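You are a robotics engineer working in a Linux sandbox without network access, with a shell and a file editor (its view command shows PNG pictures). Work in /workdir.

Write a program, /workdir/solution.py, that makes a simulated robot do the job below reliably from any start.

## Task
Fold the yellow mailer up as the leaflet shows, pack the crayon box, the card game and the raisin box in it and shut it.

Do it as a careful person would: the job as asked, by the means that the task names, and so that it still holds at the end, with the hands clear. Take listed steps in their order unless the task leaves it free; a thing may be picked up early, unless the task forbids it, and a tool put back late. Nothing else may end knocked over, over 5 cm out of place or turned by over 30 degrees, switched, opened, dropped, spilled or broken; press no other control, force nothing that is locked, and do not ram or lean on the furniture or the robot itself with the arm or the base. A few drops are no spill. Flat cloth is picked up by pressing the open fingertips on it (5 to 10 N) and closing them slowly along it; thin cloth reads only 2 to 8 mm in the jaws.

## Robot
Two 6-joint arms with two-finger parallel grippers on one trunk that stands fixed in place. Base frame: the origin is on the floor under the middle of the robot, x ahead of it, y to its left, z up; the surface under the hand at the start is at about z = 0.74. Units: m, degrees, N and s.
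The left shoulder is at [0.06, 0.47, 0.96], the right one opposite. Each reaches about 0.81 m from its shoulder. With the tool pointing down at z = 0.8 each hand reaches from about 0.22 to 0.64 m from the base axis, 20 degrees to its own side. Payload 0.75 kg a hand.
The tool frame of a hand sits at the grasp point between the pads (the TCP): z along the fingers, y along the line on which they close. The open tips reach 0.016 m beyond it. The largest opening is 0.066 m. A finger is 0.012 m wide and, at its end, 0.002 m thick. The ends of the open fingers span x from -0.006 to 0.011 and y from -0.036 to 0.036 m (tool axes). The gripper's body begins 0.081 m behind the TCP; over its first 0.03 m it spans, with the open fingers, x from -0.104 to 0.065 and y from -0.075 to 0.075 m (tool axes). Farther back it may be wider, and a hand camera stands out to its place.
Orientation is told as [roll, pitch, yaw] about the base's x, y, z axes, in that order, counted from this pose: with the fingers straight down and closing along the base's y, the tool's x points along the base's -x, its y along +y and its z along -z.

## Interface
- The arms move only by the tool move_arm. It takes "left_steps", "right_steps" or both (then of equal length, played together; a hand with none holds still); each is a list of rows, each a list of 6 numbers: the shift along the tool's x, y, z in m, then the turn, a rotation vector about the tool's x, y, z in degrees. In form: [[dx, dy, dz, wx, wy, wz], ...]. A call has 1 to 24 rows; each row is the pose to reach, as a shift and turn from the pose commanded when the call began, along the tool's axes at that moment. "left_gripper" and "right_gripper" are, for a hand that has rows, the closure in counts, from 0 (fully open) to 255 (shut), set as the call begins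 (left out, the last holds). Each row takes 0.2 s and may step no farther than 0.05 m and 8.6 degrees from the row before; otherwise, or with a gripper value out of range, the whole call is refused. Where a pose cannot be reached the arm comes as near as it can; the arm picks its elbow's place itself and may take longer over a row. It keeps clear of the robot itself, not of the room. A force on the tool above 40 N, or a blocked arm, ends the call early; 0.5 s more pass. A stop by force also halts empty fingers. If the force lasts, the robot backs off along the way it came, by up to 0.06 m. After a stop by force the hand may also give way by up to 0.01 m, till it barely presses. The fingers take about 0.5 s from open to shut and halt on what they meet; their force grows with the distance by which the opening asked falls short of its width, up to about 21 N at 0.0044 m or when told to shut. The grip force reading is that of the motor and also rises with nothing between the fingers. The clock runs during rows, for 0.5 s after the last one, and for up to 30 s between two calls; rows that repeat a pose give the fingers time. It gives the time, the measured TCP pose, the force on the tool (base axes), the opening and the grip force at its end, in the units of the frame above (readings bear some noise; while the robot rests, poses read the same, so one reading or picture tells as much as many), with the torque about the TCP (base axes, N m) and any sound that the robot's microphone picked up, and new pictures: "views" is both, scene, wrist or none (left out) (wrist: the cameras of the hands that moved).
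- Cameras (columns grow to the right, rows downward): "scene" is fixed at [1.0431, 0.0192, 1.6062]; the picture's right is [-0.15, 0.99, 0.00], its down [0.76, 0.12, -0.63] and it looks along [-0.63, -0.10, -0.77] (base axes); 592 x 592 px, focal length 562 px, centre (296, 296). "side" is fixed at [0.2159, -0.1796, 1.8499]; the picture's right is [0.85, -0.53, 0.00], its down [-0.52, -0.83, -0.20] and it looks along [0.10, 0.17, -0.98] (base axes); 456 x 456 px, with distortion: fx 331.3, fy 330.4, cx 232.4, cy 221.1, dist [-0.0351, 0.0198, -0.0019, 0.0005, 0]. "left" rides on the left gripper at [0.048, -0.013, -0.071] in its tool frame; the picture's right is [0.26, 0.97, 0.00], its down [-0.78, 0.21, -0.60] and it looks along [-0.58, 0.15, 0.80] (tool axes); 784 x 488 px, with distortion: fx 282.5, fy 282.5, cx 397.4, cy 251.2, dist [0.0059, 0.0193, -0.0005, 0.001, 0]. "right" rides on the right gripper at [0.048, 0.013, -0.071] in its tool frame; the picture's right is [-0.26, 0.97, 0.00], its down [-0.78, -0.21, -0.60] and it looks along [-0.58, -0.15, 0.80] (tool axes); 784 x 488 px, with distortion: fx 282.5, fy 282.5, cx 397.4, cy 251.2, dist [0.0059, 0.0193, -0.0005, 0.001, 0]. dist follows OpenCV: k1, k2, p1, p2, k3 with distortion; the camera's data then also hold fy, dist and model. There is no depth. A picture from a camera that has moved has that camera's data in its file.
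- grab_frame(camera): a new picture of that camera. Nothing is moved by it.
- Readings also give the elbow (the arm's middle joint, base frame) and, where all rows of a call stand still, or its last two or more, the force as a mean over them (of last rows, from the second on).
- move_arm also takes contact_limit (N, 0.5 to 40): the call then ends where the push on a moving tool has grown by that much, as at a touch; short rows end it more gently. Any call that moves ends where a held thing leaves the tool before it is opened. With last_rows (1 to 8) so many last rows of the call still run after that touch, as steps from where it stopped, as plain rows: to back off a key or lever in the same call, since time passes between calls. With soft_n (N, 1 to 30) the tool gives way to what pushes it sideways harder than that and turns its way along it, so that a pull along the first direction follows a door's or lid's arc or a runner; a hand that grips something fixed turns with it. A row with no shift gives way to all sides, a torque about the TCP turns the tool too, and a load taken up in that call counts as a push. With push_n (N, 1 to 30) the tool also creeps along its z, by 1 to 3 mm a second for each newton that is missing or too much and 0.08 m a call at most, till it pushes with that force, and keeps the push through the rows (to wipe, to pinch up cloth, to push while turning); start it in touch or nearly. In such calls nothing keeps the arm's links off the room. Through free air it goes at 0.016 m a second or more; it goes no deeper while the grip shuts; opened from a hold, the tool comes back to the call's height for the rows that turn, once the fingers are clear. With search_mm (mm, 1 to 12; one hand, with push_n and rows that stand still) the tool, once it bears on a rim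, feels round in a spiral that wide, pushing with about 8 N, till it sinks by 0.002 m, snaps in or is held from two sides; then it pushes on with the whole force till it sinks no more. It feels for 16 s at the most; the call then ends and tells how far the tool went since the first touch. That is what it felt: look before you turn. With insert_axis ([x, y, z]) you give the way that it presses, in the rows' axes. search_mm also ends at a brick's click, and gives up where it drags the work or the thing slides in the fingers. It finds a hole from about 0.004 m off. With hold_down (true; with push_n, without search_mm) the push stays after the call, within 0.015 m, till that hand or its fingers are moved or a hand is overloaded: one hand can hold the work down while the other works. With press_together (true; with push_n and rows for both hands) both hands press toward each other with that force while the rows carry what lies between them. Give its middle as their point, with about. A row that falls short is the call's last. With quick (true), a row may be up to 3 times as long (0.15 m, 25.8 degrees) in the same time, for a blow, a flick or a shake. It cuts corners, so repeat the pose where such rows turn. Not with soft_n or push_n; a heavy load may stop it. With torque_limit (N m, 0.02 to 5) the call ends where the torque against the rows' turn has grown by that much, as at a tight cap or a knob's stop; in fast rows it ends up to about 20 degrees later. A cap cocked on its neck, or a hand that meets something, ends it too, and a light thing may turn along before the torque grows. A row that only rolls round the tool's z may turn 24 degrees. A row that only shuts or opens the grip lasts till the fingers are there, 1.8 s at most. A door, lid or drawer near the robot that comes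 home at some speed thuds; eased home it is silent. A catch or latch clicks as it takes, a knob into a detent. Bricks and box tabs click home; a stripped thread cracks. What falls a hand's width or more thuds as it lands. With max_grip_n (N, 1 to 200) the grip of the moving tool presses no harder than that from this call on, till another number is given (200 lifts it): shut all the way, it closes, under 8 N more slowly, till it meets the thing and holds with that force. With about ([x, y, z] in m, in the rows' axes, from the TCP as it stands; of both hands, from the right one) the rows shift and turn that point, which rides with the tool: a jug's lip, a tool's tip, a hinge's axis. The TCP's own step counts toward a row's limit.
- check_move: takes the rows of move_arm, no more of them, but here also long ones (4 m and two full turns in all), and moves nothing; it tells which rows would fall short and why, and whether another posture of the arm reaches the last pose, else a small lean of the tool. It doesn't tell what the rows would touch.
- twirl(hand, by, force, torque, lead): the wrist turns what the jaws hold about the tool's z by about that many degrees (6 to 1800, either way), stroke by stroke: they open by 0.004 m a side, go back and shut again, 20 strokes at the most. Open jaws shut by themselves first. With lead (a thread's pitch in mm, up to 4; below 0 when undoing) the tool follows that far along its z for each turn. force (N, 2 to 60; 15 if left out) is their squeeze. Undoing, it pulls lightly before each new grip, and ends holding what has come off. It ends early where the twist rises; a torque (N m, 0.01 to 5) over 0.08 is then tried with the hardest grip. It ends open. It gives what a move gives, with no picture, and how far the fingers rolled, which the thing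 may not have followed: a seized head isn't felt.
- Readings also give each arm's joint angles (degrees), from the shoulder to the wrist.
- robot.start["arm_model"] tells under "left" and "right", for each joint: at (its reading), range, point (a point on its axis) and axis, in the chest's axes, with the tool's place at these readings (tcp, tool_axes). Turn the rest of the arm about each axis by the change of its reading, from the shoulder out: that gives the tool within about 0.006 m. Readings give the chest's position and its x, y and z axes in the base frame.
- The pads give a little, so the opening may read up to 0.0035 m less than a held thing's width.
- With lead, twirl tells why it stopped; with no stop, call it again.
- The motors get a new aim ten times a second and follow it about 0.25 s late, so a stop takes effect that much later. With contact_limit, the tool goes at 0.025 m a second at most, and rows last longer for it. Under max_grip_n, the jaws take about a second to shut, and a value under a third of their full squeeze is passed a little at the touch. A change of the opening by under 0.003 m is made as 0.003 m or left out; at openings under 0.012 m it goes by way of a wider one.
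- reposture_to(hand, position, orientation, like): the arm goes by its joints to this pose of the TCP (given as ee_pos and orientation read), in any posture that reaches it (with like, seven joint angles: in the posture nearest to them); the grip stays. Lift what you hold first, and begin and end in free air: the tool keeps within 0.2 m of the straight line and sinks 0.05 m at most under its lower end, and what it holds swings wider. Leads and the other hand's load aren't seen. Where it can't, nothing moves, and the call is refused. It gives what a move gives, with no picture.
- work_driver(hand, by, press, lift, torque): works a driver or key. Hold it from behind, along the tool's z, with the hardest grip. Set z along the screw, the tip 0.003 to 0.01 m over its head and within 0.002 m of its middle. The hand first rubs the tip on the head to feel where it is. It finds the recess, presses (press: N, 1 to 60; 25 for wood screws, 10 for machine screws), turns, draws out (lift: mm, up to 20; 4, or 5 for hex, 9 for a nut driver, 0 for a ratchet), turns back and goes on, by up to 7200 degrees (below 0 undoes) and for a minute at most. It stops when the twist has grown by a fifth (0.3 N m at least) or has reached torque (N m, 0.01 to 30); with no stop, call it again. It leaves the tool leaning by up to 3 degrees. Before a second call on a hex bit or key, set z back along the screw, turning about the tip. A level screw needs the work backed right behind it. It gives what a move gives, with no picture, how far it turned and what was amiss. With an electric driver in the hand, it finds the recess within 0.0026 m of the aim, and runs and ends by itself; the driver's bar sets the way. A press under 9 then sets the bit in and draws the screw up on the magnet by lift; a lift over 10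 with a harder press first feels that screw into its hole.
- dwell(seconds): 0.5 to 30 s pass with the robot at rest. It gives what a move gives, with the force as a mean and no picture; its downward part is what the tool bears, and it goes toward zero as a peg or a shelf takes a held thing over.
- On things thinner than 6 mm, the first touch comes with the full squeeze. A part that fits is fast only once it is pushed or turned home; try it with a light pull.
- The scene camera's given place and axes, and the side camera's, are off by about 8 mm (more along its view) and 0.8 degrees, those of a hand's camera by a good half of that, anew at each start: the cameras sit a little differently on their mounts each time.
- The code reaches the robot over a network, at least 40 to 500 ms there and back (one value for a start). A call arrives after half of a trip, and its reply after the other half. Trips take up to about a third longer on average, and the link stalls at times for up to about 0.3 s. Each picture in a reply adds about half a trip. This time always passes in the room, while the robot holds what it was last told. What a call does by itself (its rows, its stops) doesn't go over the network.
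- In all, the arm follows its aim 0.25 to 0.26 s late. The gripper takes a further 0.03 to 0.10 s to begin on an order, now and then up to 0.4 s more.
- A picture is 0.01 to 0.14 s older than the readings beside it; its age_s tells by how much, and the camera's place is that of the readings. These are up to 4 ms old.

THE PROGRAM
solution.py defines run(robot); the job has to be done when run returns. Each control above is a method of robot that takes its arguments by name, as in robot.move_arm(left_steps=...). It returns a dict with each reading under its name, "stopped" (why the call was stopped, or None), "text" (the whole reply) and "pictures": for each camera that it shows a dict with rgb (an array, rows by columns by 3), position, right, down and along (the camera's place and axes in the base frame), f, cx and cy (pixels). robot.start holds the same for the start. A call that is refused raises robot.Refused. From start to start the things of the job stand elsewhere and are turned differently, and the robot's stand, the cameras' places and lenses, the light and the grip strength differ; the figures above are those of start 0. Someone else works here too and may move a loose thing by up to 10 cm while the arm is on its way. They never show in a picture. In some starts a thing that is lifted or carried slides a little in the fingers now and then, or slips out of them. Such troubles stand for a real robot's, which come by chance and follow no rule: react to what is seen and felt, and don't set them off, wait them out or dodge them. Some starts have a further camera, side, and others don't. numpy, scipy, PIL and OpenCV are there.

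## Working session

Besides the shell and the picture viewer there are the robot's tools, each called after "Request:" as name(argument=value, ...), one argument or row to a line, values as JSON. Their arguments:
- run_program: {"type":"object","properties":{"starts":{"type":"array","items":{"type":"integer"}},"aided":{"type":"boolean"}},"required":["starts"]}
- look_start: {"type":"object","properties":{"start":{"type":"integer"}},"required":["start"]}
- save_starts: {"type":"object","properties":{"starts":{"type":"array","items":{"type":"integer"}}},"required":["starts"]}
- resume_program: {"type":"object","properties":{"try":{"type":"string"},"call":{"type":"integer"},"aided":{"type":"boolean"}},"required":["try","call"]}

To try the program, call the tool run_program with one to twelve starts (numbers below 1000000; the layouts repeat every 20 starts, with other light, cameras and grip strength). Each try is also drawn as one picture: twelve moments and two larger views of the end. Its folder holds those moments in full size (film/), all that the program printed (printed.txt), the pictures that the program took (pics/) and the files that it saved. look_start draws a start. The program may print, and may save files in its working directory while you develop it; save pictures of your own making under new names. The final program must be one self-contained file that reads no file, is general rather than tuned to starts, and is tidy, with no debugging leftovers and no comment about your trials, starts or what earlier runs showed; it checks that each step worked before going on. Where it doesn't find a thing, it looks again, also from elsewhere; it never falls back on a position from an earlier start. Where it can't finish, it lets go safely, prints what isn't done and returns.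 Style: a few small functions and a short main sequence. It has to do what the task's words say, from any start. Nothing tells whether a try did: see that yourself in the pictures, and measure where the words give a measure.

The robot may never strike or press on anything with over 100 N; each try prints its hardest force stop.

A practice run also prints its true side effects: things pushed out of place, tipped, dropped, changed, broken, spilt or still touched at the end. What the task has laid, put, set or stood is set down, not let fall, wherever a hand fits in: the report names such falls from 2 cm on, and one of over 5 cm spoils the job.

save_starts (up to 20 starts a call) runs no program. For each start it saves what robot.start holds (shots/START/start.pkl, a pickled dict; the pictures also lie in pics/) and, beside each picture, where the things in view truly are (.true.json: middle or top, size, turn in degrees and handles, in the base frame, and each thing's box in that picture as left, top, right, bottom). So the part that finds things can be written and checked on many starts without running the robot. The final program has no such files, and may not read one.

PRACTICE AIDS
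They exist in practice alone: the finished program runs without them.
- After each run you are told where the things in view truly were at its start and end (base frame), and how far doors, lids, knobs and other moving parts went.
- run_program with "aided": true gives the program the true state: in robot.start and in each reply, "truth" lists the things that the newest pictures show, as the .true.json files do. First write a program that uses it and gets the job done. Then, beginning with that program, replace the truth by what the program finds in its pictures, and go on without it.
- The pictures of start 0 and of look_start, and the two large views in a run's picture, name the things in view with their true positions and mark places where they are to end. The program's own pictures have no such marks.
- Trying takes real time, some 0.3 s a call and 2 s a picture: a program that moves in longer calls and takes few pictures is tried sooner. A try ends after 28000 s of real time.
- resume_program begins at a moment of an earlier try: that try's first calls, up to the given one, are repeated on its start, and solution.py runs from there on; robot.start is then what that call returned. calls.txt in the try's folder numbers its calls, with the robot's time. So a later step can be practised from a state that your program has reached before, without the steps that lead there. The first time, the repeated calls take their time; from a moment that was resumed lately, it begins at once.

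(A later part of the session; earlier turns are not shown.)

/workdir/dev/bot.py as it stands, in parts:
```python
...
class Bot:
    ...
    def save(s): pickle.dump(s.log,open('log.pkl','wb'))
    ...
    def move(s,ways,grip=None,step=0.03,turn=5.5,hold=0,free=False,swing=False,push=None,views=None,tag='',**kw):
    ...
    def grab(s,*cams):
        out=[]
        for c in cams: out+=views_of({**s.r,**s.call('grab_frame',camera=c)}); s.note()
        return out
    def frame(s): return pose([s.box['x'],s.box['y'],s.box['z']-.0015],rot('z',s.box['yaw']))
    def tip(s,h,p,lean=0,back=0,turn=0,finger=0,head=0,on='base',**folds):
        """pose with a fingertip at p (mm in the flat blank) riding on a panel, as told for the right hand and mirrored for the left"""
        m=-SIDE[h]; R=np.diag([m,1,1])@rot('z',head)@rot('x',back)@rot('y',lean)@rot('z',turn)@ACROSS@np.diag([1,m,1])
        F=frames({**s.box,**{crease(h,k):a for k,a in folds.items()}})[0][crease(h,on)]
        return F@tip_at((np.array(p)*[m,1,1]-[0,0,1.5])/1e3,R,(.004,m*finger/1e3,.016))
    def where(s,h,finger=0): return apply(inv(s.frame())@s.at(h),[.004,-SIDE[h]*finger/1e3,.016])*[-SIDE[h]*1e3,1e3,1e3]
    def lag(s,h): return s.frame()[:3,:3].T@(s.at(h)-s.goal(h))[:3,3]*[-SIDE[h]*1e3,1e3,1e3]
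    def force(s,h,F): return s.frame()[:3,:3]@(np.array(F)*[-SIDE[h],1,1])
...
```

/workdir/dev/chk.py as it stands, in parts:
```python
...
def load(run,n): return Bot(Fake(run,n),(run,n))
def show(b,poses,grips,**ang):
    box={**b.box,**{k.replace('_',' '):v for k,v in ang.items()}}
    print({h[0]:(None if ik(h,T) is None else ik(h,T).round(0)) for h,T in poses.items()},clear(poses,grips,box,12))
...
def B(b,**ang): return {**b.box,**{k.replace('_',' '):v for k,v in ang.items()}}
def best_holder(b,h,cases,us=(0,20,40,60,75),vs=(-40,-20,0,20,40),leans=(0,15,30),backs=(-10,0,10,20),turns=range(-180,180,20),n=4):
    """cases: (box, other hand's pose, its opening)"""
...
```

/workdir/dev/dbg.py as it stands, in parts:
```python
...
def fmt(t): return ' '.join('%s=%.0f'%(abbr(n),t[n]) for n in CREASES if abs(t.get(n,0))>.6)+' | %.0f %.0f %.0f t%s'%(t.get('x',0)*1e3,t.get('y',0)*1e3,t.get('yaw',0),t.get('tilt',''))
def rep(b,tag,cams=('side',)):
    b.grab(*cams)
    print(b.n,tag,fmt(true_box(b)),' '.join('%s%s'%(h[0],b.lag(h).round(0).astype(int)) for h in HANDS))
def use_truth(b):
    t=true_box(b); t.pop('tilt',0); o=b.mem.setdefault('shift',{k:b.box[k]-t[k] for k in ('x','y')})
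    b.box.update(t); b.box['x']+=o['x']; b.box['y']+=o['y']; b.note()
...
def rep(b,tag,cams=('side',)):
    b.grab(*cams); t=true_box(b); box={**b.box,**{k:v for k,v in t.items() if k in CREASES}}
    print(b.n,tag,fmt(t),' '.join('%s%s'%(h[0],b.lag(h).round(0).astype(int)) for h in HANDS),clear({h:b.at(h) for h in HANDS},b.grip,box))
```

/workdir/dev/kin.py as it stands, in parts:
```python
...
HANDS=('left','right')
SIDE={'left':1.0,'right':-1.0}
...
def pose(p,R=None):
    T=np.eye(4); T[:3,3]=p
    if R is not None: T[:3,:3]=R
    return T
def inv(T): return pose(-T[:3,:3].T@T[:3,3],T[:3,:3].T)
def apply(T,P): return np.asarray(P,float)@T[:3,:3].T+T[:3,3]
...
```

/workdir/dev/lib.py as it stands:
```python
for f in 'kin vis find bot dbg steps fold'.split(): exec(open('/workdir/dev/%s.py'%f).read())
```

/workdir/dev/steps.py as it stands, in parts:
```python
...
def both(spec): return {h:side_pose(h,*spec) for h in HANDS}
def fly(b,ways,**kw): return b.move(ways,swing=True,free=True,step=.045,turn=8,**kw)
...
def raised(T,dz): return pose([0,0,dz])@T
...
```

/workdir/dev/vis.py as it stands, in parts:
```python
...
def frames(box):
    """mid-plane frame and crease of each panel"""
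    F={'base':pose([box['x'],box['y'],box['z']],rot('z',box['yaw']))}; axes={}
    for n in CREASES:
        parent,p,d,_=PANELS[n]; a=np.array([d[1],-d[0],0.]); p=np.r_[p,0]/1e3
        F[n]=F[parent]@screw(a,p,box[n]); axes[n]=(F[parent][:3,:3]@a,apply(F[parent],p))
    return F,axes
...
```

```bash
cd /workdir/dev; cat > t.py <<'E'
exec(open('chk.py').read())
b=load('024_start16',107); b.box.update({'x':.385,'y':0,'yaw':-90,'back':30,'left back ear':54,'right back ear':54})
for lean,u0 in ((0,20),(15,10),(25,5)):
  for turn,side in ((90,-1),(-90,1)):
    at=lambda r,z,gap=60,back=10:b.tip('right',(u0,-56.5-r,z),lean,back,turn,side*gap/2)
    P=[(0,at(71,0),.06),(40,at(50,42),.06),(75,at(15,57),.06)]
    print('lean',lean,'turn',turn)
    for a,T,w in P[::2]: show(b,{'right':T},{'right':w},front=a)
    best_holder(b,'left',[(B(b,front=a),T,w) for a,T,w in P],us=(10,25,40),vs=(0,15,30),leans=(15,30,40),backs=(-10,0,10),turns=range(-180,180,30),n=2)
E
time python3 t.py
```

```text
lean 0 turn 90
{'r': array([ 67.,  43.,  85., -12.,  49., 165.])} 
{'r': array([ 61.,  41.,  76., -10.,  59., 156.])} 
(25, 30, 30, 0, 90) [165.  16.  17.] [ -43.   47.   84.  -40.   35. -103.]
(40, 30, 15, -10, 120) [180.  16.  16.] [-43.  54.  65. -21.  60. -94.]
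lean 0 turn -90
{'r': array([ 67.,  44.,  83., -12.,  50., -15.])} 
{'r': array([ 62.,  42.,  73., -10.,  60., -24.])} 
(25, 30, 30, 0, 90) [165.  16.  22.] [ -43.   47.   84.  -40.   35. -103.]
(40, 30, 15, -10, 90) [181.  26.  14.] [ -43.   53.   66.  -21.   59. -124.]
lean 15 turn 90
{'r': array([ 64.,  38.,  97.,  -5.,  27., 157.])} 
{'r': array([ 58.,  35.,  89.,  -1.,  38., 147.])} 
(40, 30, 15, 0, 90) [165.  35.  19.] [ -46.   48.   76.  -14.   46. -127.]
(40, 30, 15, -10, 90) [181.  26.  20.] [ -43.   53.   66.  -21.   59. -124.]
lean 15 turn -90
{'r': array([ 65.,  38.,  95.,  -5.,  29., -22.])} 
{'r': array([ 59.,  36.,  87.,  -1.,  40., -32.])} 
(40, 30, 15, 0, 90) [165.  35.  22.] [ -46.   48.   76.  -14.   46. -127.]
(40, 15, 15, -10, 90) [166.  24.  21.] [ -45.   51.   70.  -21.   57. -125.]
lean 25 turn 90
{'r': array([ 62.,  36., 104.,  14.,  13., 137.])} 
{'r': array([ 56.,  33.,  96.,  14.,  26., 133.])} 
(40, 30, 15, 0, 90) [165.  35.  26.] [ -46.   48.   76.  -14.   46. -127.]
(40, 30, 15, -10, 90) [181.  26.  32.] [ -43.   53.   66.  -21.   59. -124.]
lean 25 turn -90
{'r': array([ 63.,  37., 102.,  12.,  15., -40.])} 
{'r': array([ 57.,  33.,  94.,  13.,  27., -46.])} 
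(40, 30, 15, 0, 90) [165.  35.  24.] [ -46.   48.   76.  -14.   46. -127.]
(40, 30, 15, -10, 90) [181.  26.  24.] [ -43.   53.   66.  -21.   59. -124.]
real	0m25.658s
user	0m24.753s
sys	0m0.113s
```

```bash
cd /workdir/dev; cat > fold.py <<'E'
def other(h): return HANDS[h=='left']
def cs(a): return np.array([np.cos(np.radians(a)),np.sin(np.radians(a))])
def hold(b,h,u,v,lean=15,back=0,turn=0,force=11):
    T=b.tip(h,(u,v,3),lean,back,turn)
    fly(b,{h:raised(T,.12)},grip={h:0})
    b.move({h:[raised(T,.02),raised(T,.005),raised(T,-.0015)]},hold=1)
    b.move({h:b.at(h)},hold=1,push={h:(0,0,-force)})
def let_go(b,h,dz=.05): b.move({h:[b.at(h),raised(b.at(h),dz)]},step=.02)
def finger_at(b,h,hinge,out):
    """pose of an open hand whose outer fingertip is r out from a crease and z up, leaning outward"""
    def at(r,z,lean=10,gap=60):
        p=np.r_[np.add(hinge,np.multiply(r,out)),z]
        return b.tip(h,p,lean,finger=gap/2) if out[0] else b.tip(h,p,0,lean,-90,gap/2)
    return at
def pry(b,h,hinge,out,length,angle,force=4.5):
    """starts a flat flap by the friction of one finger on its edge"""
    at=finger_at(b,h,hinge,out); inward=-np.r_[out,0]
    fly(b,{h:at(length+7,100)},grip={h:.06}); b.move({h:at(length+7,15)},free=True)
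    b.move({h:at(length+7,-1.5)},step=.012,hold=1)
    z=b.where(h,30)[2]
    b.move({h:at(length,z)},step=.004,hold=1,push={h:b.force(h,force*inward-[0,0,3])})
    print('  pry',h,'z %.1f'%z,np.round(b.r[h+'_contact_force']),(b.where(h,30)-np.r_[hinge,0]+length*inward).round(1))
    b.move({h:[at(*(length*cs(a)+[0,z])) for a in np.linspace(0,angle,5)[1:]]},step=.006,push={h:b.force(h,force*inward)})
    rep(b,'  pried')
    b.move({h:at(length+12,length*cs(angle)[1])},step=.015)
def swing(b,h,hinge,out,length,start,end,force,lean=25,bend=0,over=18):
    """turns a started flap on, with its edge lying on the leaning finger"""
    at=finger_at(b,h,hinge,out); over=min(over,(length*cs(start)[1]-2)/cs(lean)[0])
    tip=lambda a:length*cs(a)-over*cs(max(90-lean,a+bend))+1.5*cs(a-90)+[0,1.5]
    b.move({h:[at(length+14,30,lean,40),at(length+8,3,lean,40)]},grip={h:.04},step=.02)
    b.move({h:at(*tip(start),lean,40)},step=.008,hold=1)
    for part in np.array_split(np.arange(end,start,-12)[::-1],2):
        a=part[-1]; b.move({h:[at(*tip(a),lean,40) for a in part]},step=.012,push={h:b.force(h,force*np.r_[-cs(a)[1]*np.array(out),cs(a)[0]])},hold=1); rep(b,'  swung%d'%a)
    b.move({h:[at(*tip(a),lean,40) for a in np.arange(end-15,end/2-20,-15)]},step=.025)
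    let_go(b,h,.06)
def ear_grip(b,h,wall,ear,slant,finger=0,at=(129,86)): return b.tip(h,(*at,1.5),90,0,0,finger,slant,'back_ear',back_wall=wall,back_ear=ear)
def fold_front(b,h):
    pry(b,h,(20,-56.5),(0,-1),64.5,45,3.5); rep(b,'rest'); use_truth(b)
    swing(b,h,(60,-56.5),(0,-1),64.5,b.box['front'],122,2,22)
def fold_front_ear(b,h):
    fly(b,{h:b.tip(h,(130,-116,95))},grip={h:0})
    b.move({h:[b.tip(h,(u,v,z)) for u,v,z in ((130,-116,28),(131,-85,28),(124,-58,30),(104,-44,34),(82,-42,34))]},step=.015,hold=1); rep(b,'ear')
    b.move({h:[b.tip(h,p) for p in ((105,-46,36),(135,-60,45),(150,-60,85))]},step=.02)
def fold_side(b,h):
    pry(b,h,(166.7,0),(1,0),66,38); rep(b,'rest'); use_truth(b)
    e=apply(inv(b.frame())@frames(b.box)[0][h+' inner'],[-SIDE[h]*.2328,0,0])*1e3; r,z=abs(e[0])-98.3,e[2]-1.5
    a=np.degrees(np.arctan2(z,r)); swing(b,h,(98.3,0),(1,0),np.hypot(r,z),a,a+104,.6,35,a)
E
cat > e1.py <<'E'
HIGH=(.36,-.2,.96,80,25,75)
def peek(b,tag):
    fly(b,both(HIGH),hold=1); rep(b,tag,('side','scene','left','right')); use_truth(b)
def run(robot):
    b=Bot(robot,('024_start16',107))
    try:
        b.grab('scene'); use_truth(b); b.box.update(back=29)
        hold(b,'left',25,30,30,0,90); fold_front(b,'right'); rep(b,'front'); use_truth(b); fold_front_ear(b,'right'); fold_side(b,'right')
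        let_go(b,'left',.12); peek(b,'half')
        hold(b,'right',25,30,30,0,90); rep(b,'held'); fold_front_ear(b,'left'); fold_side(b,'left')
        let_go(b,'right',.12); peek(b,'all')
    finally: b.save()
E
cat > t.py <<'E'
exec(open('chk.py').read())
b=load('024_start16',107); b.box.update({'x':.375,'y':0,'yaw':-90,'back':30,'left back ear':54,'right back ear':54})
H=b.tip('left',(25,30,3),30,0,90)
at=finger_at(b,'right',(60,-56.5),(0,-1))
for a,p in ((22,(73,3)),(90,(0,47)),(122,(-24,40))): show(b,{'right':at(*p,22,40),'left':H},{'right':.04,'left':0},front=a)
for p in ((130,-116,28),(82,-42,34)): show(b,{'right':b.tip('right',p),'left':H},{'right':0,'left':0},front=60,right_front_ear=0 if p[0]>100 else 115)
at=finger_at(b,'right',(98.3,0),(1,0))
for a,p in ((0,(140,3)),(50,(60,95)),(104,(-40,105))): show(b,{'right':at(*p,35,40),'left':H},{'right':.04,'left':0},front=60,right_outer=a,right_inner=20,right_front_ear=max(a,60),right_back_ear=max(a,60))
st=dict(front=60,right_outer=52,right_inner=20,right_top=5,right_front_ear=60)
at=finger_at(b,'left',(98.3,0),(1,0))
best_holder(b,'right',[(B(b,**st),b.tip('left',(82,-42,34)),0),(B(b,**st),at(-40,105,35,40),.04)],us=(0,15,30,50),vs=(0,15,30),leans=(0,15,30),backs=(-10,0,10),turns=range(-180,180,30),n=3)
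E
python3 t.py
```

```text
{'r': array([ 73.,  36., 100., -33.,  42.,   8.]), 'l': array([ -44.,   46.,   86.,  -41.,   33., -102.])} r.rail~plate:0 l.d405~LBE:10
{'r': array([ 65.,  34.,  93., -28.,  47.,  -7.]), 'l': array([ -44.,   46.,   86.,  -41.,   33., -102.])} l.d405~LBE:10 hands:29
{'r': array([ 62.,  37.,  90., -27.,  46., -10.]), 'l': array([ -44.,   46.,   86.,  -41.,   33., -102.])} l.d405~LBE:10 hands:17
{'r': array([  60.,   26.,  111.,    0.,   43., -120.]), 'l': array([ -44.,   46.,   86.,  -41.,   33., -102.])} l.d405~LBE:10
{'r': array([  55.,   37.,   89.,    0.,   54., -125.]), 'l': array([ -44.,   46.,   86.,  -41.,   33., -102.])} r.fing~RFE:1 l.d405~LBE:10
{'r': array([ 22.,  28., 124.,  70.,  35., 140.]), 'l': array([ -44.,   46.,   86.,  -41.,   33., -102.])} l.d405~LBE:10
{'r': array([ 33.,  18., 114.,  51.,  38., 175.]), 'l': array([ -44.,   46.,   86.,  -41.,   33., -102.])} l.d405~LBE:10
{'r': array([  44.,   26.,   98.,   42.,   38., -166.]), 'l': array([ -44.,   46.,   86.,  -41.,   33., -102.])} l.d405~LBE:10
(15, 30, 15, -10, -180) [184.  15.  15.] [46. 57. 59. 20. 62. 38.]
(50, 30, 15, -10, -120) [171.  17.  16.] [ 44.  52.  69.  21.  58. -26.]
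(50, 30, 0, 0, 120) [152.  13.  19.] [ 50.  53.  64.   0.  63. 110.]
```

```bash
cd /workdir/dev; python3 - <<'E'
s=open('fold.py').read()
s=s.replace("return b.tip(h,p,lean,finger=gap/2) if out[0]","return b.tip(h,p,lean,0,180,-gap/2) if out[0]")
s=s.replace("""    b.move({h:[at(length+14,30,lean,40),at(length+8,3,lean,40)]},grip={h:.04},step=.02)
    b.move({h:at(*tip(start),lean,40)},step=.008,hold=1)
    for part in np.array_split(np.arange(end,start,-12)[::-1],2):
        a=part[-1]; b.move({h:[at(*tip(a),lean,40) for a in part]},step=.012,push={h:b.force(h,force*np.r_[-cs(a)[1]*np.array(out),cs(a)[0]])},hold=1); rep(b,'  swung%d'%a)
    b.move({h:[at(*tip(a),lean,40) for a in np.arange(end-15,end/2-20,-15)]},step=.025)
""","""    b.move({h:[at(length+10,30,lean),at(length+4,3,lean)]},step=.02)
    b.move({h:at(*tip(start),lean)},step=.008,hold=1)
    for part in np.array_split(np.arange(end,start,-12)[::-1],2):
        a=part[-1]; b.move({h:[at(*tip(a),lean) for a in part]},step=.012,push={h:b.force(h,force*np.r_[-cs(a)[1]*np.array(out),cs(a)[0]])},hold=1); rep(b,'  swung%d'%a)
    b.move({h:[at(*tip(a),lean) for a in np.arange(end-15,end/2-20,-15)]},step=.025)
""")
s=s.replace("122,2,22)","122,2,15)").replace("(60,-56.5)","(70,-56.5)")
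open('fold.py','w').write(s)
s=open('e1.py').read()
s=s.replace("hold(b,'right',25,30,30,0,90)","hold(b,'right',50,30,15,-10,-120)")
open('e1.py','w').write(s)
E
cat > t.py <<'E'
exec(open('chk.py').read())
b=load('024_start16',107); b.box.update({'x':.375,'y':0,'yaw':-90,'back':30,'left back ear':54,'right back ear':54})
H=b.tip('left',(25,30,3),30,0,90)
at=finger_at(b,'right',(70,-56.5),(0,-1))
for a,p in ((22,(73,3)),(90,(0,47)),(122,(-24,40))): show(b,{'right':at(*p,15),'left':H},{'right':.06,'left':0},front=a)
at=finger_at(b,'right',(98.3,0),(1,0))
for a,p in ((0,(140,3,10)),(0,(140,3,35)),(50,(60,95,35)),(104,(-40,105,35))): show(b,{'right':at(*p),'left':H},{'right':.06,'left':0},front=60,right_outer=a,right_inner=20,right_front_ear=max(a,60),right_back_ear=max(a,60))
E
python3 t.py; ./mk e1.py
```

```text
{'r': array([ 69.,  35., 100., -21.,  41.,  -6.]), 'l': array([ -44.,   46.,   86.,  -41.,   33., -102.])} r.rail~plate:1 l.d405~LBE:10
{'r': array([ 60.,  34.,  90., -17.,  49., -19.]), 'l': array([ -44.,   46.,   86.,  -41.,   33., -102.])} l.d405~LBE:10
{'r': array([ 58.,  37.,  87., -17.,  49., -22.]), 'l': array([ -44.,   46.,   86.,  -41.,   33., -102.])} l.d405~LBE:10 hands:25
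{'r': array([ 35.,  29., 111.,  15.,  34.,  23.]), 'l': array([ -44.,   46.,   86.,  -41.,   33., -102.])} l.d405~LBE:10
{'r': array([ 23.,  28., 122.,  67.,  35., -36.]), 'l': array([ -44.,   46.,   86.,  -41.,   33., -102.])} l.d405~LBE:10
{'r': array([ 34.,  19., 111.,  49.,  39.,  -3.]), 'l': array([ -44.,   46.,   86.,  -41.,   33., -102.])} l.d405~LBE:10
{'r': array([44., 28., 94., 40., 39., 17.]), 'l': array([ -44.,   46.,   86.,  -41.,   33., -102.])} l.d405~LBE:10
```

```bash
cd /workdir/dev; cat ../runs/024_start16/solution.py | tail -22; cat ../runs/022_start16/solution.py | tail -12; cut -c1-200 ../runs/024_start16/printed.txt
```

```text
def ear_grip(b,h,ear,slant,depth=34,finger=0):
    """the pinch on a back ear that stands at this angle on the flat wall, the fingers slanting towards the wall's foot"""
    c,s=cs(ear); m=-SIDE[h]; T=b.tip(h,(94.8,86,1.5+depth),0,-slant,0,finger)
    return b.frame()@screw([0,m,0],np.array([m*.0948,0,.0015]),90-ear)@inv(b.frame())@T
def raise_back(b,h,far):
    """turns the back wall up by its ear and, half way, slides the box out from the robot"""
    k=other(h); crank=lambda *angles:[on_back_wall(b,ear_grip(b,h,75,43),a) for a in angles]
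    b.move({h:crank(0)},step=.012,turn=7,hold=1)
    b.move({},grip={h:0},hold=2); print('pinch',b.r[h+'_width'],b.r[h+'_finger_force'])
    b.move({h:crank(14,28)},step=.01); rep(b,'28')
    b.move({h:crank(42,55)},step=.01); rep(b,'55')
    shift=pose(b.frame()[:3,1]*far); b.box['x']+=shift[0,3]; b.box['y']+=shift[1,3]
    b.move({h:crank(55),k:shift@b.at(k)},step=.015,hold=1,push={k:b.force(k,(0,2,-3))}); rep(b,'slid')
    b.move({h:crank(68,80,92),k:b.at(k)},step=.01,hold=1,push={k:(0,0,-8)}); rep(b,'92')
    b.move({h:crank(75,55,38)},step=.012)
    b.move({},grip={h:.03},hold=2)
    b.move({h:b.at(h)@pose([0,0,-.05])})
def run(robot):
    b=Bot(robot,('022_start16',87)); h='right'
    try:
        raise_back(b,h,.08); let_go(b,'left'); fly(b,both((.36,-.2,.95,80,25,75))); rep(b,'released',('side','scene','left','right'))
    finally: b.save()
    b.move({h:crank_pose(b,h,93),k:b.at(k)},step=.01,hold=1,push={k:(0,0,-9)}); rep(b,'93')
def run(robot):
    b=Bot(robot,('011_start16',40))
    try:
        for h in HANDS:
            hold(b,other(h),60,20,0,20,60); b.grab('side'); use_truth(b)
            fold_back_ear(b,h)
            if h=='left':
                b.move({h:b.tip(h,(120,85,70),10,finger=15)}); let_go(b,other(h)); fly(b,both(LOOK)); rep(b,'free')
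        raise_back(b,h); draw_out(b,h,.075)
        b.move({h:[crank_pose(b,h,a) for a in (75,55,40)]},step=.012); b.move({},grip={h:.03},hold=2); b.move({h:raised(b.at(h),.05)}); rep(b,'released',('side','scene','left','right'))
    finally: b.save()
pinch 0.002 32.9
91 28 back=28 LBE=54 RBE=76 | 303 0 -92 t0 l[ 3 -2  0] r[-2 -1  3] 
93 55 back=54 LBE=54 RBE=76 | 303 0 -92 t0 l[ 3 -2  0] r[-2 -2  2] 
95 slid back=46 LBE=54 RBE=76 | 371 -1 -91 t0 l[5 4 0] r[-5 -4  3] 
97 92 back=83 LBE=54 LW=-1 RBE=78 | 372 -1 -90 t0 l[ 1 -1  0] r[-6 -4  5] l.rail~LW:5 r.d405~table:16
107 released LBE=54 RBE=55 | 369 0 -91 t0 l[ 0  0 -1] r[0 1 0] 
```

```bash
cd /workdir/dev; cat >> fold.py <<'E'
def fold_back_ear(b,h):
    pry(b,h,(94.8,85),(1,0),52.2,45); rep(b,'rest'); use_truth(b)
    swing(b,h,(94.8,85),(1,0),52.2,b.box[h+' back ear'],122,1,25,over=14)
def raise_back(b,h,far):
    """turns the back wall up by its ear and, half way, slides the box out from the robot"""
    k=other(h); crank=lambda *angles:[ear_grip(b,h,a,75,43) for a in angles]
    fly(b,{h:ear_grip(b,h,0,70,43)@pose([0,0,-.06])},grip={h:.05})
    b.move({h:crank(0)},step=.015,hold=1)
    b.move({},grip={h:0},hold=2); print('pinch',b.r[h+'_width'],b.r[h+'_finger_force'])
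    b.move({h:crank(14,28,42,55)},step=.01); rep(b,'55')
    shift=pose(b.frame()[:3,1]*far); b.box['x']+=shift[0,3]; b.box['y']+=shift[1,3]
    b.move({h:crank(55),k:shift@b.at(k)},step=.015,hold=1,push={k:b.force(k,(0,2,-3))}); rep(b,'slid'); use_truth(b)
    b.move({h:crank(68,80,92),k:b.at(k)},step=.01,hold=1,push={k:(0,0,-8)}); rep(b,'92')
    b.move({h:crank(75,55,38)},step=.012)
    b.move({},grip={h:.03},hold=2)
    b.move({h:b.at(h)@pose([0,0,-.05])})
E
cat > e1.py <<'E'
HIGH=(.36,-.2,.96,80,25,75)
def peek(b,tag):
    fly(b,both(HIGH),hold=1); rep(b,tag,('side','scene','left','right')); use_truth(b)
def run(robot):
    b=Bot(robot,('011_start16',40))
    try:
        b.grab('side'); use_truth(b)
        for h in HANDS:
            hold(b,other(h),60,20,0,20,60); b.grab('side'); use_truth(b)
            fold_back_ear(b,h)
            if h=='left': let_go(b,other(h)); peek(b,'ear')
        raise_back(b,h,.11); let_go(b,'left',.1); peek(b,'back')
        hold(b,'left',25,30,30,0,90); fold_front(b,'right'); rep(b,'front'); use_truth(b); fold_front_ear(b,'right'); fold_side(b,'right')
        let_go(b,'left',.12); peek(b,'half')
        hold(b,'right',50,30,15,-10,-120); rep(b,'held'); fold_front_ear(b,'left'); fold_side(b,'left')
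        let_go(b,'right',.12); peek(b,'all')
    finally: b.save()
E
cat > t.py <<'E'
exec(open('chk.py').read())
b=load('011_start16',40); print(fmt(b.box))
H=b.tip('left',(60,20,3),0,20,60)
at=finger_at(b,'right',(94.8,85),(1,0))
for a,p in ((0,(59,0,10)),(22,(56,3,25)),(122,(-20,33,25))): show(b,{'right':at(*p),'left':H},{'right':.06,'left':0},right_back_ear=a)
for T in (ear_grip(b,'right',0,70,43)@pose([0,0,-.06]),ear_grip(b,'right',0,75,43)): show(b,{'right':T,'left':H},{'right':.06,'left':0},right_back_ear=60)
b.box['x']+=.11;  H=b.tip('left',(60,20,3),0,20,60)
for a in (38,55,92): show(b,{'right':ear_grip(b,'right',a,75,43),'left':H},{'right':0,'left':0},right_back_ear=75,back=a)
show(b,{'right':b.tip('right',(50,30,3),15,-10,-120),'left':b.tip('left',(25,30,3),30,0,90)},{'right':0,'left':0})
E
python3 t.py; ./mk e1.py
```

```text
 | 304 1 -92 t
{'r': array([43., 37., 96., 11., 40., 37.]), 'l': array([-65.,  39.,  96.,  29.,  39., 156.])} 
{'r': array([ 38.,  33., 106.,  40.,  30.,   7.]), 'l': array([-65.,  39.,  96.,  29.,  39., 156.])} 
{'r': array([45., 37., 91., 29., 37., 26.]), 'l': array([-65.,  39.,  96.,  29.,  39., 156.])} 
{'r': array([  29.,   63.,   43.,   36.,  105., -157.]), 'l': array([-65.,  39.,  96.,  29.,  39., 156.])} 
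{'r': array([  34.,   61.,   53.,   34.,   97., -155.]), 'l': array([-65.,  39.,  96.,  29.,  39., 156.])} 
{'r': array([  37.,   47.,   67.,   14.,   64., -156.]), 'l': array([-53.,  47.,  79.,  23.,  43., 174.])} 
{'r': array([  43.,   38.,   87.,    0.,   40., -147.]), 'l': array([-53.,  47.,  79.,  23.,  43., 174.])} 
{'r': array([  57.,   38.,  110., -100.,   33.,  -45.]), 'l': array([-53.,  47.,  79.,  23.,  43., 174.])} r.d405~RFE:12 r.d405~table:11 l.rail~lid:2 l.cam~lid:9
{'r': array([ 41.,  57.,  58.,  20.,  63., -24.]), 'l': array([ -41.,   51.,   76.,  -37.,   40., -103.])} hands:18
```

```bash
cd /workdir/dev; cat > t.py <<'E'
exec(open('chk.py').read())
b=load('011_start16',40)
for spec in ((60,10,0,20,40),(60,10,0,20,70),(60,10,0,20,-110),(60,10,0,20,-150),(60,10,0,20,0),(60,10,10,20,180)):
  for x in (.3,.41):
    b.box['x']=x;  H=b.tip('left',spec[:2]+(3,),*spec[2:]); print(spec,end=' ')
    a=92 if x>.35 else 0
    show(b,{'right':ear_grip(b,'right',a,75,43),'left':H},{'right':0,'left':0},right_back_ear=75,left_back_ear=55,back=a)
E
python3 t.py
```

```text
(60, 10, 0, 20, 40) {'r': array([  34.,   61.,   54.,   34.,   96., -156.]), 'l': array([-66.,  38.,  98.,  29.,  39., 133.])} l.d405~plate:2
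(60, 10, 0, 20, 40) {'r': array([  58.,   38.,  110., -100.,   33.,  -45.]), 'l': array([-55.,  46.,  82.,  24.,  43., 151.])} r.d405~RFE:12 r.d405~table:11 l.rail~LW:8 l.cam~lid:10 hands:28
(60, 10, 0, 20, 70) {'r': array([  34.,   61.,   54.,   34.,   96., -156.]), 'l': array([-66.,  38.,  98.,  29.,  39., 164.])} 
(60, 10, 0, 20, 70) {'r': array([  58.,   38.,  110., -100.,   33.,  -45.]), 'l': array([ -54.,   46.,   82.,   24.,   43., -179.])} r.d405~RFE:12 r.d405~table:11 l.rail~lid:1
(60, 10, 0, 20, -110) {'r': array([  34.,   61.,   54.,   34.,   96., -156.]), 'l': array([-66.,  39.,  96.,  29.,  40., -16.])} 
(60, 10, 0, 20, -110) {'r': array([  58.,   38.,  110., -100.,   33.,  -45.]), 'l': array([-55.,  47.,  79.,  23.,  44.,   2.])} r.d405~RFE:12 r.d405~table:11 l.rail~lid:1 hands:28
(60, 10, 0, 20, -150) {'r': array([  34.,   61.,   54.,   34.,   96., -156.]), 'l': array([-66.,  39.,  96.,  29.,  40., -55.])} 
(60, 10, 0, 20, -150) {'r': array([  58.,   38.,  110., -100.,   33.,  -45.]), 'l': array([-54.,  47.,  79.,  23.,  44., -38.])} r.d405~RFE:12 r.d405~table:11 l.rail~LW:9 l.d405~lid:2 hands:23
(60, 10, 0, 20, 0) {'r': array([  34.,   61.,   54.,   34.,   96., -156.]), 'l': array([-67.,  38.,  97.,  29.,  39.,  93.])} l.d405~plate:0
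(60, 10, 0, 20, 0) {'r': array([  58.,   38.,  110., -100.,   33.,  -45.]), 'l': array([-55.,  46.,  81.,  24.,  43., 111.])} r.d405~RFE:12 r.d405~table:11 hands:29
(60, 10, 10, 20, 180) {'r': array([  34.,   61.,   54.,   34.,   96., -156.]), 'l': array([-63.,  35., 105.,  31.,  24., -86.])} 
(60, 10, 10, 20, 180) {'r': array([  58.,   38.,  110., -100.,   33.,  -45.]), 'l': array([-51.,  42.,  89.,  17.,  29., -61.])} r.d405~RFE:12 r.d405~table:11 l.d405~LW:1
```

```bash
cd /workdir/dev; sed -i "s/hold(b,other(h),60,20,0,20,60)/hold(b,other(h),60,0,0,20,-110)/" e1.py; sed -i 's/crank(68,80,92)/crank(68,80,90)/' fold.py; ./mk e1.py
```

```text
(no output)
```

Request:
resume_program(
  try="011_start16",
  call=40,
  aided=true,
)

```text
start 16: the program crashed; ended at 159 s after 55 calls; force stops 0; side effects: parcel back is still touched; picture: runs/026_start16/film.png
truly, at the start (base frame, m): yellow mailer middle [0.35, 0.145, 0.741], turned 146.0 degrees; crayon box middle [0.357, 0.363, 0.748], turned -25.0 degrees; yellow mailer inside top [0.348, 0.142, 0.743], turned 146.0 degrees; card game middle [0.551, -0.341, 0.749], turned -67.0 degrees; raisin box middle [0.368, -0.368, 0.749], turned 21.0 degrees; yellow mailer front wall middle [0.4, 0.219, 0.741], turned to 0.0 degrees (shut 90.0, open 0.0); yellow mailer left lid wing middle [0.344, -0.064, 0.741], turned to 0.0 degrees (shut 90.0, open 0.0); yellow mailer right front ear middle [0.299, 0.284, 0.741], turned to -0.0 degrees (shut 90.0, open 0.0); yellow mailer right outer wall middle [0.241, 0.218, 0.741], turned to -0.0 degrees (shut 90.0, open 0.0); yellow mailer left front ear middle [0.499, 0.151, 0.741], turned to -0.0 degrees (shut 90.0, open 0.0); yellow mailer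 back wall middle [0.301, 0.071, 0.741], turned to -0.0 degrees (shut 90.0, open 0.0); yellow mailer tuck flap middle [0.206, -0.072, 0.741], turned to -0.0 degrees (shut 90.0, open 0.0); yellow mailer left outer wall middle [0.459, 0.072, 0.741], turned to -0.0 degrees (shut 90.0, open 0.0); yellow mailer right wall top middle [0.211, 0.238, 0.741], turned to -0.0 degrees (shut 90.0, open 0.0); yellow mailer lid middle [0.252, -0.002, 0.741], turned to -0.0 degrees (shut 90.0, open 0.0); yellow mailer right back ear middle [0.202, 0.139, 0.741], turned to 0.0 degrees (shut 90.0, open 0.0)
truly, at the end (base frame, m): yellow mailer middle [0.337, -0.001, 0.742], turned -99.0 degrees; crayon box middle [0.357, 0.363, 0.748], turned -25.0 degrees; yellow mailer inside top [0.341, -0.002, 0.743], turned -99.0 degrees; card game middle [0.551, -0.341, 0.749], turned -67.0 degrees; raisin box middle [0.368, -0.368, 0.749], turned 21.0 degrees; yellow mailer right outer wall middle [0.317, -0.13, 0.742], turned to 0.0 degrees (shut 90.0, open 0.0); yellow mailer left back ear middle [0.442, 0.104, 0.742], turned to 1.0 degrees (shut 90.0, open 0.0); yellow mailer back wall middle [0.425, -0.015, 0.741], turned to -0.0 degrees (shut 90.0, open 0.0); yellow mailer right wall top middle [0.311, -0.166, 0.742], turned to 0.1 degrees (shut 90.0, open 0.0); yellow mailer right back ear middle [0.405, -0.133, 0.742], turned to 0.1 degrees (shut 90.0, open 0.0); yellow mailer left outer wall middle [0.358, 0.128, 0.742], turned to 0.0 degrees (shut 90.0, open 0.0); yellow mailer right inner wall middle [0.306, -0.201, 0.742], turned to 0.0 degrees (shut 90.0, open 0.0); yellow mailer right front ear middle [0.232, -0.106, 0.742], turned to 0.0 degrees (shut 90.0, open 0.0); yellow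 mailer left lid wing middle [0.529, 0.081, 0.742], turned to 0.0 degrees (shut 90.0, open 0.0); yellow mailer left wall top middle [0.363, 0.164, 0.742], turned to 0.2 degrees (shut 90.0, open 0.0); yellow mailer lid middle [0.511, -0.028, 0.742], turned to 0.0 degrees (shut 90.0, open 0.0)
truly, parts that move: yellow mailer front wall turns from 90 (shut) to 0 (open) degrees: 0 at the start, 0 to 0 on the way, 0 at the end; yellow mailer left lid wing turns from 90 (shut) to 0 (open) degrees: 0 at the start, 0 to 0 on the way, 0 at the end; yellow mailer right front ear turns from 90 (shut) to 0 (open) degrees: -0 at the start, -0 to -0 on the way, 0 at the end; yellow mailer right outer wall turns from 90 (shut) to 0 (open) degrees: -0 at the start, -0 to -0 on the way, 0 at the end; yellow mailer left front ear turns from 90 (shut) to 0 (open) degrees: -0 at the start, -0 to 0.1 on the way, 0.1 at the end; yellow mailer back wall turns from 90 (shut) to 0 (open) degrees: -0 at the start, -0 to -0 on the way, -0 at the end; yellow mailer tuck flap turns from 90 (shut) to 0 (open) degrees: -0 at the start, -0 to -0 on the way, -0 at the end; yellow mailer left outer wall turns from 90 (shut) to 0 (open) degrees: -0 at the start, -0 to -0 on the way, 0 at the end
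  pry left z 12.2 [-6.  6.  2.] [-79.  -10.5  23.1]
51   pried  | 303 1 -93 t0 l[-21 -10   4] r[ 2 -2  0] r.rail~plate:8
53 rest  | 303 1 -93 t0 l[-2  2 -1] r[ 2 -2  0] r.rail~plate:8
57   swung62 LBE=1 | 303 1 -93 t0 l[-5  0  1] r[ 2 -2  0] r.rail~plate:8
59   swung122 LBE=1 | 303 1 -93 t0 l[-5 -1  0] r[ 2 -2  0] r.rail~plate:8 hands:15
67 ear LBE=1 | 303 0 -93 t0 l[ 0  1 -2] r[1 0 0] 
  pry right z 11.4 [-4. -4.  1.] [-75.4  -9.3  22.2]
77   pried LBE=1 | 303 0 -93 t0 l[ 1 -1  0] r[-18 -11   4] 
79 rest LBE=1 | 303 0 -93 t0 l[ 1 -1  0] r[-2  1  1] 
83   swung62 LBE=1 | 303 0 -93 t0 l[ 1 -1  0] r[-5 -1  3] 
85   swung122 LBE=1 | 303 0 -93 t0 l[ 1 -1  0] r[-4 -3  0] hands:15
pinch 0.0 25.2
92 55 LBE=1 | 303 0 -93 t0 l[ 1 -1  0] r[-2  1  1] hands:8
94 slid LBE=1 | 338 -1 -99 t0 l[7 6 0] r[0 0 0] hands:16
TEXT 95 None ["right hand out of reach, approached as far as the arm can: row 14 (row 14: the arm would meet the robot's body; short by 0.006 m and 6.0 degrees)"]
Traceback (most recent call last):
  File "solution.py", line 482, in run
    raise_back(b,h,.11); let_go(b,'left',.1); peek(b,'back')
    ~~~~~~~~~~^^^^^^^^^
  File "solution.py", line 467, in raise_back
    b.move({h:crank(68,80,90),k:b.at(k)},step=.01,hold=1,push={k:(0,0,-8)}); rep(b,'92')
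    ~~~~~~^^^^^^^^^^^^^^^^^^^^^^^^^^^^^^^^^^^^^^^^^^^^^^^^^^^^^^^^^^^^^^^^^
  File "solution.py", line 285, in move
    s.note(tag); raise Trouble('a move was stopped: %s'%r['stopped'])
                 ^^^^^^^^^^^^^^^^^^^^^^^^^^^^^^^^^^^^^^^^^^^^^^^^^^^^
<run_path>.Trouble: a move was stopped: None
```

```bash
cd /workdir/dev; python3 - <<'E'
s=open('fold.py').read()
s=s.replace("z=b.where(h,30)[2]","z=b.lag(h)[2]-1.5").replace("(b.where(h,30)-np.r_[hinge,0]+length*inward).round(1)","b.lag(h).round(1)")
open('fold.py','w').write(s)
E
sed -i "s/hold(b,other(h),60,0,0,20,-110)/hold(b,other(h),60,8,0,20,-110)/" e1.py; ./mk e1.py
```

```text
(no output)
```

Request:
resume_program(
  try="011_start16",
  call=40,
  aided=true,
)

```text
start 16: the program ran to its end; ended at 292 s after 141 calls; force stops 0; side effects: none; picture: runs/027_start16/film.png
truly, at the start (base frame, m): yellow mailer middle [0.35, 0.145, 0.741], turned 146.0 degrees; crayon box middle [0.357, 0.363, 0.748], turned -25.0 degrees; yellow mailer inside top [0.348, 0.142, 0.743], turned 146.0 degrees; card game middle [0.551, -0.341, 0.749], turned -67.0 degrees; raisin box middle [0.368, -0.368, 0.749], turned 21.0 degrees; yellow mailer front wall middle [0.4, 0.219, 0.741], turned to 0.0 degrees (shut 90.0, open 0.0); yellow mailer left lid wing middle [0.344, -0.064, 0.741], turned to 0.0 degrees (shut 90.0, open 0.0); yellow mailer right front ear middle [0.299, 0.284, 0.741], turned to -0.0 degrees (shut 90.0, open 0.0); yellow mailer right outer wall middle [0.241, 0.218, 0.741], turned to -0.0 degrees (shut 90.0, open 0.0); yellow mailer left front ear middle [0.499, 0.151, 0.741], turned to -0.0 degrees (shut 90.0, open 0.0); yellow mailer back wall middle [0.301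, 0.071, 0.741], turned to -0.0 degrees (shut 90.0, open 0.0); yellow mailer tuck flap middle [0.206, -0.072, 0.741], turned to -0.0 degrees (shut 90.0, open 0.0); yellow mailer left outer wall middle [0.459, 0.072, 0.741], turned to -0.0 degrees (shut 90.0, open 0.0); yellow mailer right wall top middle [0.211, 0.238, 0.741], turned to -0.0 degrees (shut 90.0, open 0.0); yellow mailer lid middle [0.252, -0.002, 0.741], turned to -0.0 degrees (shut 90.0, open 0.0); yellow mailer right back ear middle [0.202, 0.139, 0.741], turned to 0.0 degrees (shut 90.0, open 0.0)
truly, at the end (base frame, m): yellow mailer middle [0.419, -0.003, 0.742], turned -90.0 degrees; crayon box middle [0.357, 0.363, 0.748], turned -25.0 degrees; yellow mailer inside top [0.423, -0.003, 0.743], turned -90.0 degrees; card game middle [0.551, -0.341, 0.749], turned -67.0 degrees; raisin box middle [0.368, -0.368, 0.749], turned 21.0 degrees; yellow mailer right front ear middle [0.348, -0.124, 0.769], turned to 0.5 degrees (shut 90.0, open 0.0); yellow mailer left front ear middle [0.347, 0.116, 0.769], turned to 0.6 degrees (shut 90.0, open 0.0); yellow mailer left inner wall middle [0.418, 0.199, 0.746], turned to 7.2 degrees (shut 90.0, open 0.0); yellow mailer right inner wall middle [0.42, -0.205, 0.746], turned to 8.1 degrees (shut 90.0, open 0.0); yellow mailer left wall top middle [0.418, 0.164, 0.742], turned to 0.1 degrees (shut 90.0, open 0.0); yellow mailer right wall top middle [0.42, -0.17, 0.742], turned to 0.4 degrees (shut 90.0, open 0.0); yellow mailer right outer wall middle [0.42, -0.134, 0.742], turned to 0.0 degrees (shut 90.0, open 0.0); yellow mailer left outer wall middle [0.419, 0.128, 0.742], turned to 0.0 degrees (shut 90.0, open 0.0); yellow mailer right back ear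 middle [0.492, -0.109, 0.776], turned to 62.9 degrees (shut 90.0, open 0.0); yellow mailer left back ear middle [0.491, 0.103, 0.777], turned to 63.8 degrees (shut 90.0, open 0.0); yellow mailer front wall middle [0.347, -0.004, 0.769], turned to 60.3 degrees (shut 90.0, open 0.0)
truly, parts that move: yellow mailer front wall turns from 90 (shut) to 0 (open) degrees: 0 at the start, 0 to 120.2 on the way, 60.3 at the end; yellow mailer left lid wing turns from 90 (shut) to 0 (open) degrees: 0 at the start, 0 to 0 on the way, 0 at the end; yellow mailer right front ear turns from 90 (shut) to 0 (open) degrees: -0 at the start, -0.1 to 0.6 on the way, 0.5 at the end; yellow mailer right outer wall turns from 90 (shut) to 0 (open) degrees: -0 at the start, -0 to 1 on the way, 0 at the end; yellow mailer left front ear turns from 90 (shut) to 0 (open) degrees: -0 at the start, -0 to 1.3 on the way, 0.6 at the end; yellow mailer back wall turns from 90 (shut) to 0 (open) degrees: -0 at the start, -0 to 81.2 on the way, 29.7 at the end; yellow mailer tuck flap turns from 90 (shut) to 0 (open) degrees: -0 at the start, -0 to -0 on the way, 0 at the end; yellow mailer left outer wall turns from 90 (shut) to 0 (open) degrees: -0 at the start, -0 to 1 on the way, 0 at the end
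  swung122 LBE=127 | 303 0 -93 t0 l[-1  2 -1] r[ 2 -2  0] hands:21
67 ear LBE=64 | 302 0 -93 t0 l[ 0  1 -2] r[0 0 0] 
  pry right z 1.0 [ -7. -14.  10.] [-1.2  0.4  0.4]
77   pried LBE=64 RBE=57 | 302 0 -92 t0 l[ 2 -2  0] r[-9  2  8] 
79 rest LBE=64 RBE=25 | 302 0 -92 t0 l[ 2 -2  0] r[-1  1  1] 
83   swung74 LBE=64 RBE=81 | 302 0 -92 t0 l[ 2 -2  0] r[-3  0  3] 
85   swung122 LBE=64 RBE=125 | 302 0 -92 t0 l[ 2 -2  0] r[-1  0  0] hands:22
pinch 0.0017 32.8
92 55 back=54 LBE=64 RBE=74 | 301 0 -93 t0 l[ 1 -3  0] r[ 1  1 -2] hands:9
94 slid front=1 back=51 LBE=64 RBE=75 | 407 -3 -92 t1 l[4 4 0] r[ 0 -2 -1] hands:12
96 92 back=81 LBE=64 RBE=75 | 405 -4 -94 t0 l[ 2 -4 -1] r[2 2 3] r.d405~table:20 hands:29
105 back LBE=64 RBE=63 | 404 -3 -93 t0 l[-1  2  0] r[ 1  1 -2] 
  pry right z 1.9 [-11.  -8.   8.] [0.1 1.2 0.7]
114   pried front=25 back=30 LBE=64 LO=1 RBE=63 RO=1 | 412 -1 -91 t4 l[7 3 2] r[ 2 -1 -6] 
116 rest front=7 back=29 LBE=64 LO=1 RBE=63 | 412 0 -91 t0 l[8 2 0] r[ 0  0 -2] 
120   swung62 front=58 back=29 LBE=64 RBE=63 | 414 0 -90 t0 l[8 4 0] r[ 0  0 -1] 
122   swung122 front=120 back=29 LBE=64 RBE=63 | 414 0 -90 t0 l[8 4 0] r[-1  1  0] 
125 front front=61 back=29 LBE=64 RBE=63 | 414 0 -90 t0 l[8 4 0] r[ 0  0 -1] 
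128 ear front=104 back=30 LBE=64 RBE=63 | 416 1 -88 t0 l[9 5 0] r[-4 -9  0] r.fing~front:3
  pry right z 0.0 [ -9. -14.  13.] [0.5 0.9 0.8]
135   pried front=61 back=30 LBE=64 RBE=63 RT=14 RI=28 | 416 1 -88 t0 l[10  5  0] r[-2  0  4] 
137 rest front=61 back=30 LBE=64 RBE=63 RT=-1 RI=9 | 416 1 -88 t0 l[10  5  0] r[-1  1  1] 
141   swung59 front=60 back=30 LBE=64 RBE=63 | 416 1 -88 t0 l[10  5  0] r[-2 -1  1] 
143   swung107 front=60 back=30 LBE=64 RBE=63 | 416 1 -88 t0 l[10  5  0] r[-2 -2 -1] 
151 half front=60 LBE=64 RBE=63 RI=8 | 415 3 -88 t0 l[ 0  2 -1] r[ 1  1 -2] 
155 held front=60 back=30 LBE=64 RBE=63 RI=8 | 415 3 -88 t0 l[ 0  2 -1] r[ 0  0 -1] 
158 ear front=101 back=30 LFE=1 LBE=64 RBE=63 | 419 1 -90 t0 l[-4 -8  1] r[ 3  1 -1] l.fing~front:2 hands:21
  pry left z 0.8 [-6. 12. 13.] [-1.1  0.6  0.6]
165   pried front=61 back=30 LBE=64 LT=16 LI=26 RBE=63 | 419 -2 -90 t0 l[-5 -1  4] r[ 6  2 -1] 
167 rest front=61 back=30 LBE=64 LT=1 LI=8 RBE=63 | 419 -2 -90 t0 l[-1  1  0] r[ 6  2 -1] 
171   swung60 front=60 back=30 LBE=64 RBE=63 | 419 -2 -90 t0 l[-2 -1  1] r[ 6  2 -1] 
173   swung108 front=60 back=30 LBE=64 RBE=63 RI=8 | 419 -2 -90 t0 l[-2 -1  0] r[ 6  2 -1] 
181 all front=60 LBE=64 LI=7 RBE=63 RI=8 | 419 -3 -90 t0 l[ 3  0 -2] r[-1  1 -1]
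```

```bash
cd /workdir/dev; python3 - <<'E'
s=open('fold.py').read()
a=s.index('def fold_front_ear'); z=s.index('def fold_back_ear')
s=s[:a]+'''def fold_front_ear(b,h):
    at=lambda u,n,up=18:b.tip(h,(u,-56.5-up,1.5+n),0,93,-90,25,on='front')
    fly(b,{h:at(136,-12,100)},grip={h:.05})
    b.move({h:[at(136,-12),at(136,6),at(129,22)]},step=.015,hold=1); rep(b,'ear1')
    b.move({h:[at(112,35),at(88,33)]},step=.015,hold=1); rep(b,'ear2')
    b.move({h:[at(112,35),at(140,25),at(150,20,100)]},step=.02)
def fold_side(b,h):
    pry(b,h,(166.7,0),(1,0),66,58); rep(b,'rest'); use_truth(b)
    swing(b,h,(98.3,0),(1,0),123,11,122,.6,35,20,20)
'''+s[z:]
s=s.replace("64.5,45,3.5)","64.5,50,3.5)")
open('fold.py','w').write(s)
E
cat > e1.py <<'E'
HIGH=(.36,-.2,.96,80,25,75)
def peek(b,tag):
    fly(b,both(HIGH),hold=1); rep(b,tag,('side','scene','left','right')); use_truth(b)
def run(robot):
    b=Bot(robot,('027_start16',105))
    try:
        b.box['back']=30
        hold(b,'left',30,8,30,0,90); fold_front(b,'right'); rep(b,'front'); use_truth(b); fold_front_ear(b,'right'); fold_side(b,'right')
        let_go(b,'left',.12); peek(b,'half')
        hold(b,'right',50,20,15,-10,-120); rep(b,'held'); fold_front_ear(b,'left'); fold_side(b,'left')
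        let_go(b,'right',.12); peek(b,'all')
    finally: b.save()
E
cat > t.py <<'E'
exec(open('chk.py').read())
b=load('027_start16',105); b.box.update(back=30,front=60)
for h,H in (('right',b.tip('left',(30,8,3),30,0,90)),('left',b.tip('right',(50,20,3),15,-10,-120))):
  at=lambda u,n,up=18:b.tip(h,(u,-56.5-up,1.5+n),0,93,-90,25,on='front')
  for p in ((136,-12,100),(136,-12),(88,33)): show(b,{h:at(*p),other(h):H},{h:.05,other(h):0})
H=b.tip('left',(30,8,3),30,0,90)
at=finger_at(b,'right',(20,-56.5),(0,-1))
for a,p in ((0,(70,0)),(50,(41,50))): show(b,{'right':at(*p),'left':H},{'right':.06,'left':0},front=a)
at=finger_at(b,'right',(70,-56.5),(0,-1))
show(b,{'right':at(-24,40,15),'left':H},{'right':.06,'left':0},front=120)
at=finger_at(b,'right',(98.3,0),(1,0))
show(b,{'right':at(-50,92,35),'left':H},{'right':.06,'left':0},front=60)
E
python3 t.py; ./mk e1.py
```

```text
{'r': array([ 70.,  18., 116., -47.,  46.,  17.]), 'l': array([ -43.,   47.,   83.,  -40.,   37., -100.])} l.rail~LBE:6
{'r': array([ 64.,  31., 113., -57.,  37.,  25.]), 'l': array([ -43.,   47.,   83.,  -40.,   37., -100.])} l.rail~LBE:6
{'r': array([ 62.,  35.,  98., -47.,  42.,  10.]), 'l': array([ -43.,   47.,   83.,  -40.,   37., -100.])} l.rail~LBE:6
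{'l': array([-67.,  17., 118.,  49.,  41., -12.]), 'r': array([ 42.,  52.,  67.,  21.,  58., -24.])} 
{'l': array([-62.,  30., 114.,  61.,  32., -21.]), 'r': array([ 42.,  52.,  67.,  21.,  58., -24.])} 
{'l': array([-61.,  35.,  98.,  48.,  38.,  -4.]), 'r': array([ 42.,  52.,  67.,  21.,  58., -24.])} 
{'r': array([ 66.,  45.,  79., -12.,  52., -14.]), 'l': array([ -43.,   47.,   83.,  -40.,   37., -100.])} l.rail~LBE:6 hands:24
{'r': array([ 63.,  42.,  75., -11.,  60., -19.]), 'l': array([ -43.,   47.,   83.,  -40.,   37., -100.])} l.rail~LBE:6 hands:25
{'r': array([ 55.,  39.,  83., -16.,  51., -22.]), 'l': array([ -43.,   47.,   83.,  -40.,   37., -100.])} l.rail~LBE:6 hands:22
{'r': array([43., 32., 89., 40., 39., 19.]), 'l': array([ -43.,   47.,   83.,  -40.,   37., -100.])} l.rail~LBE:6
```

```bash
cd /workdir/dev; sed -i "s/30,8,30,0,90/35,8,25,0,90/" e1.py; ./mk e1.py
```

```text
(no output)
```

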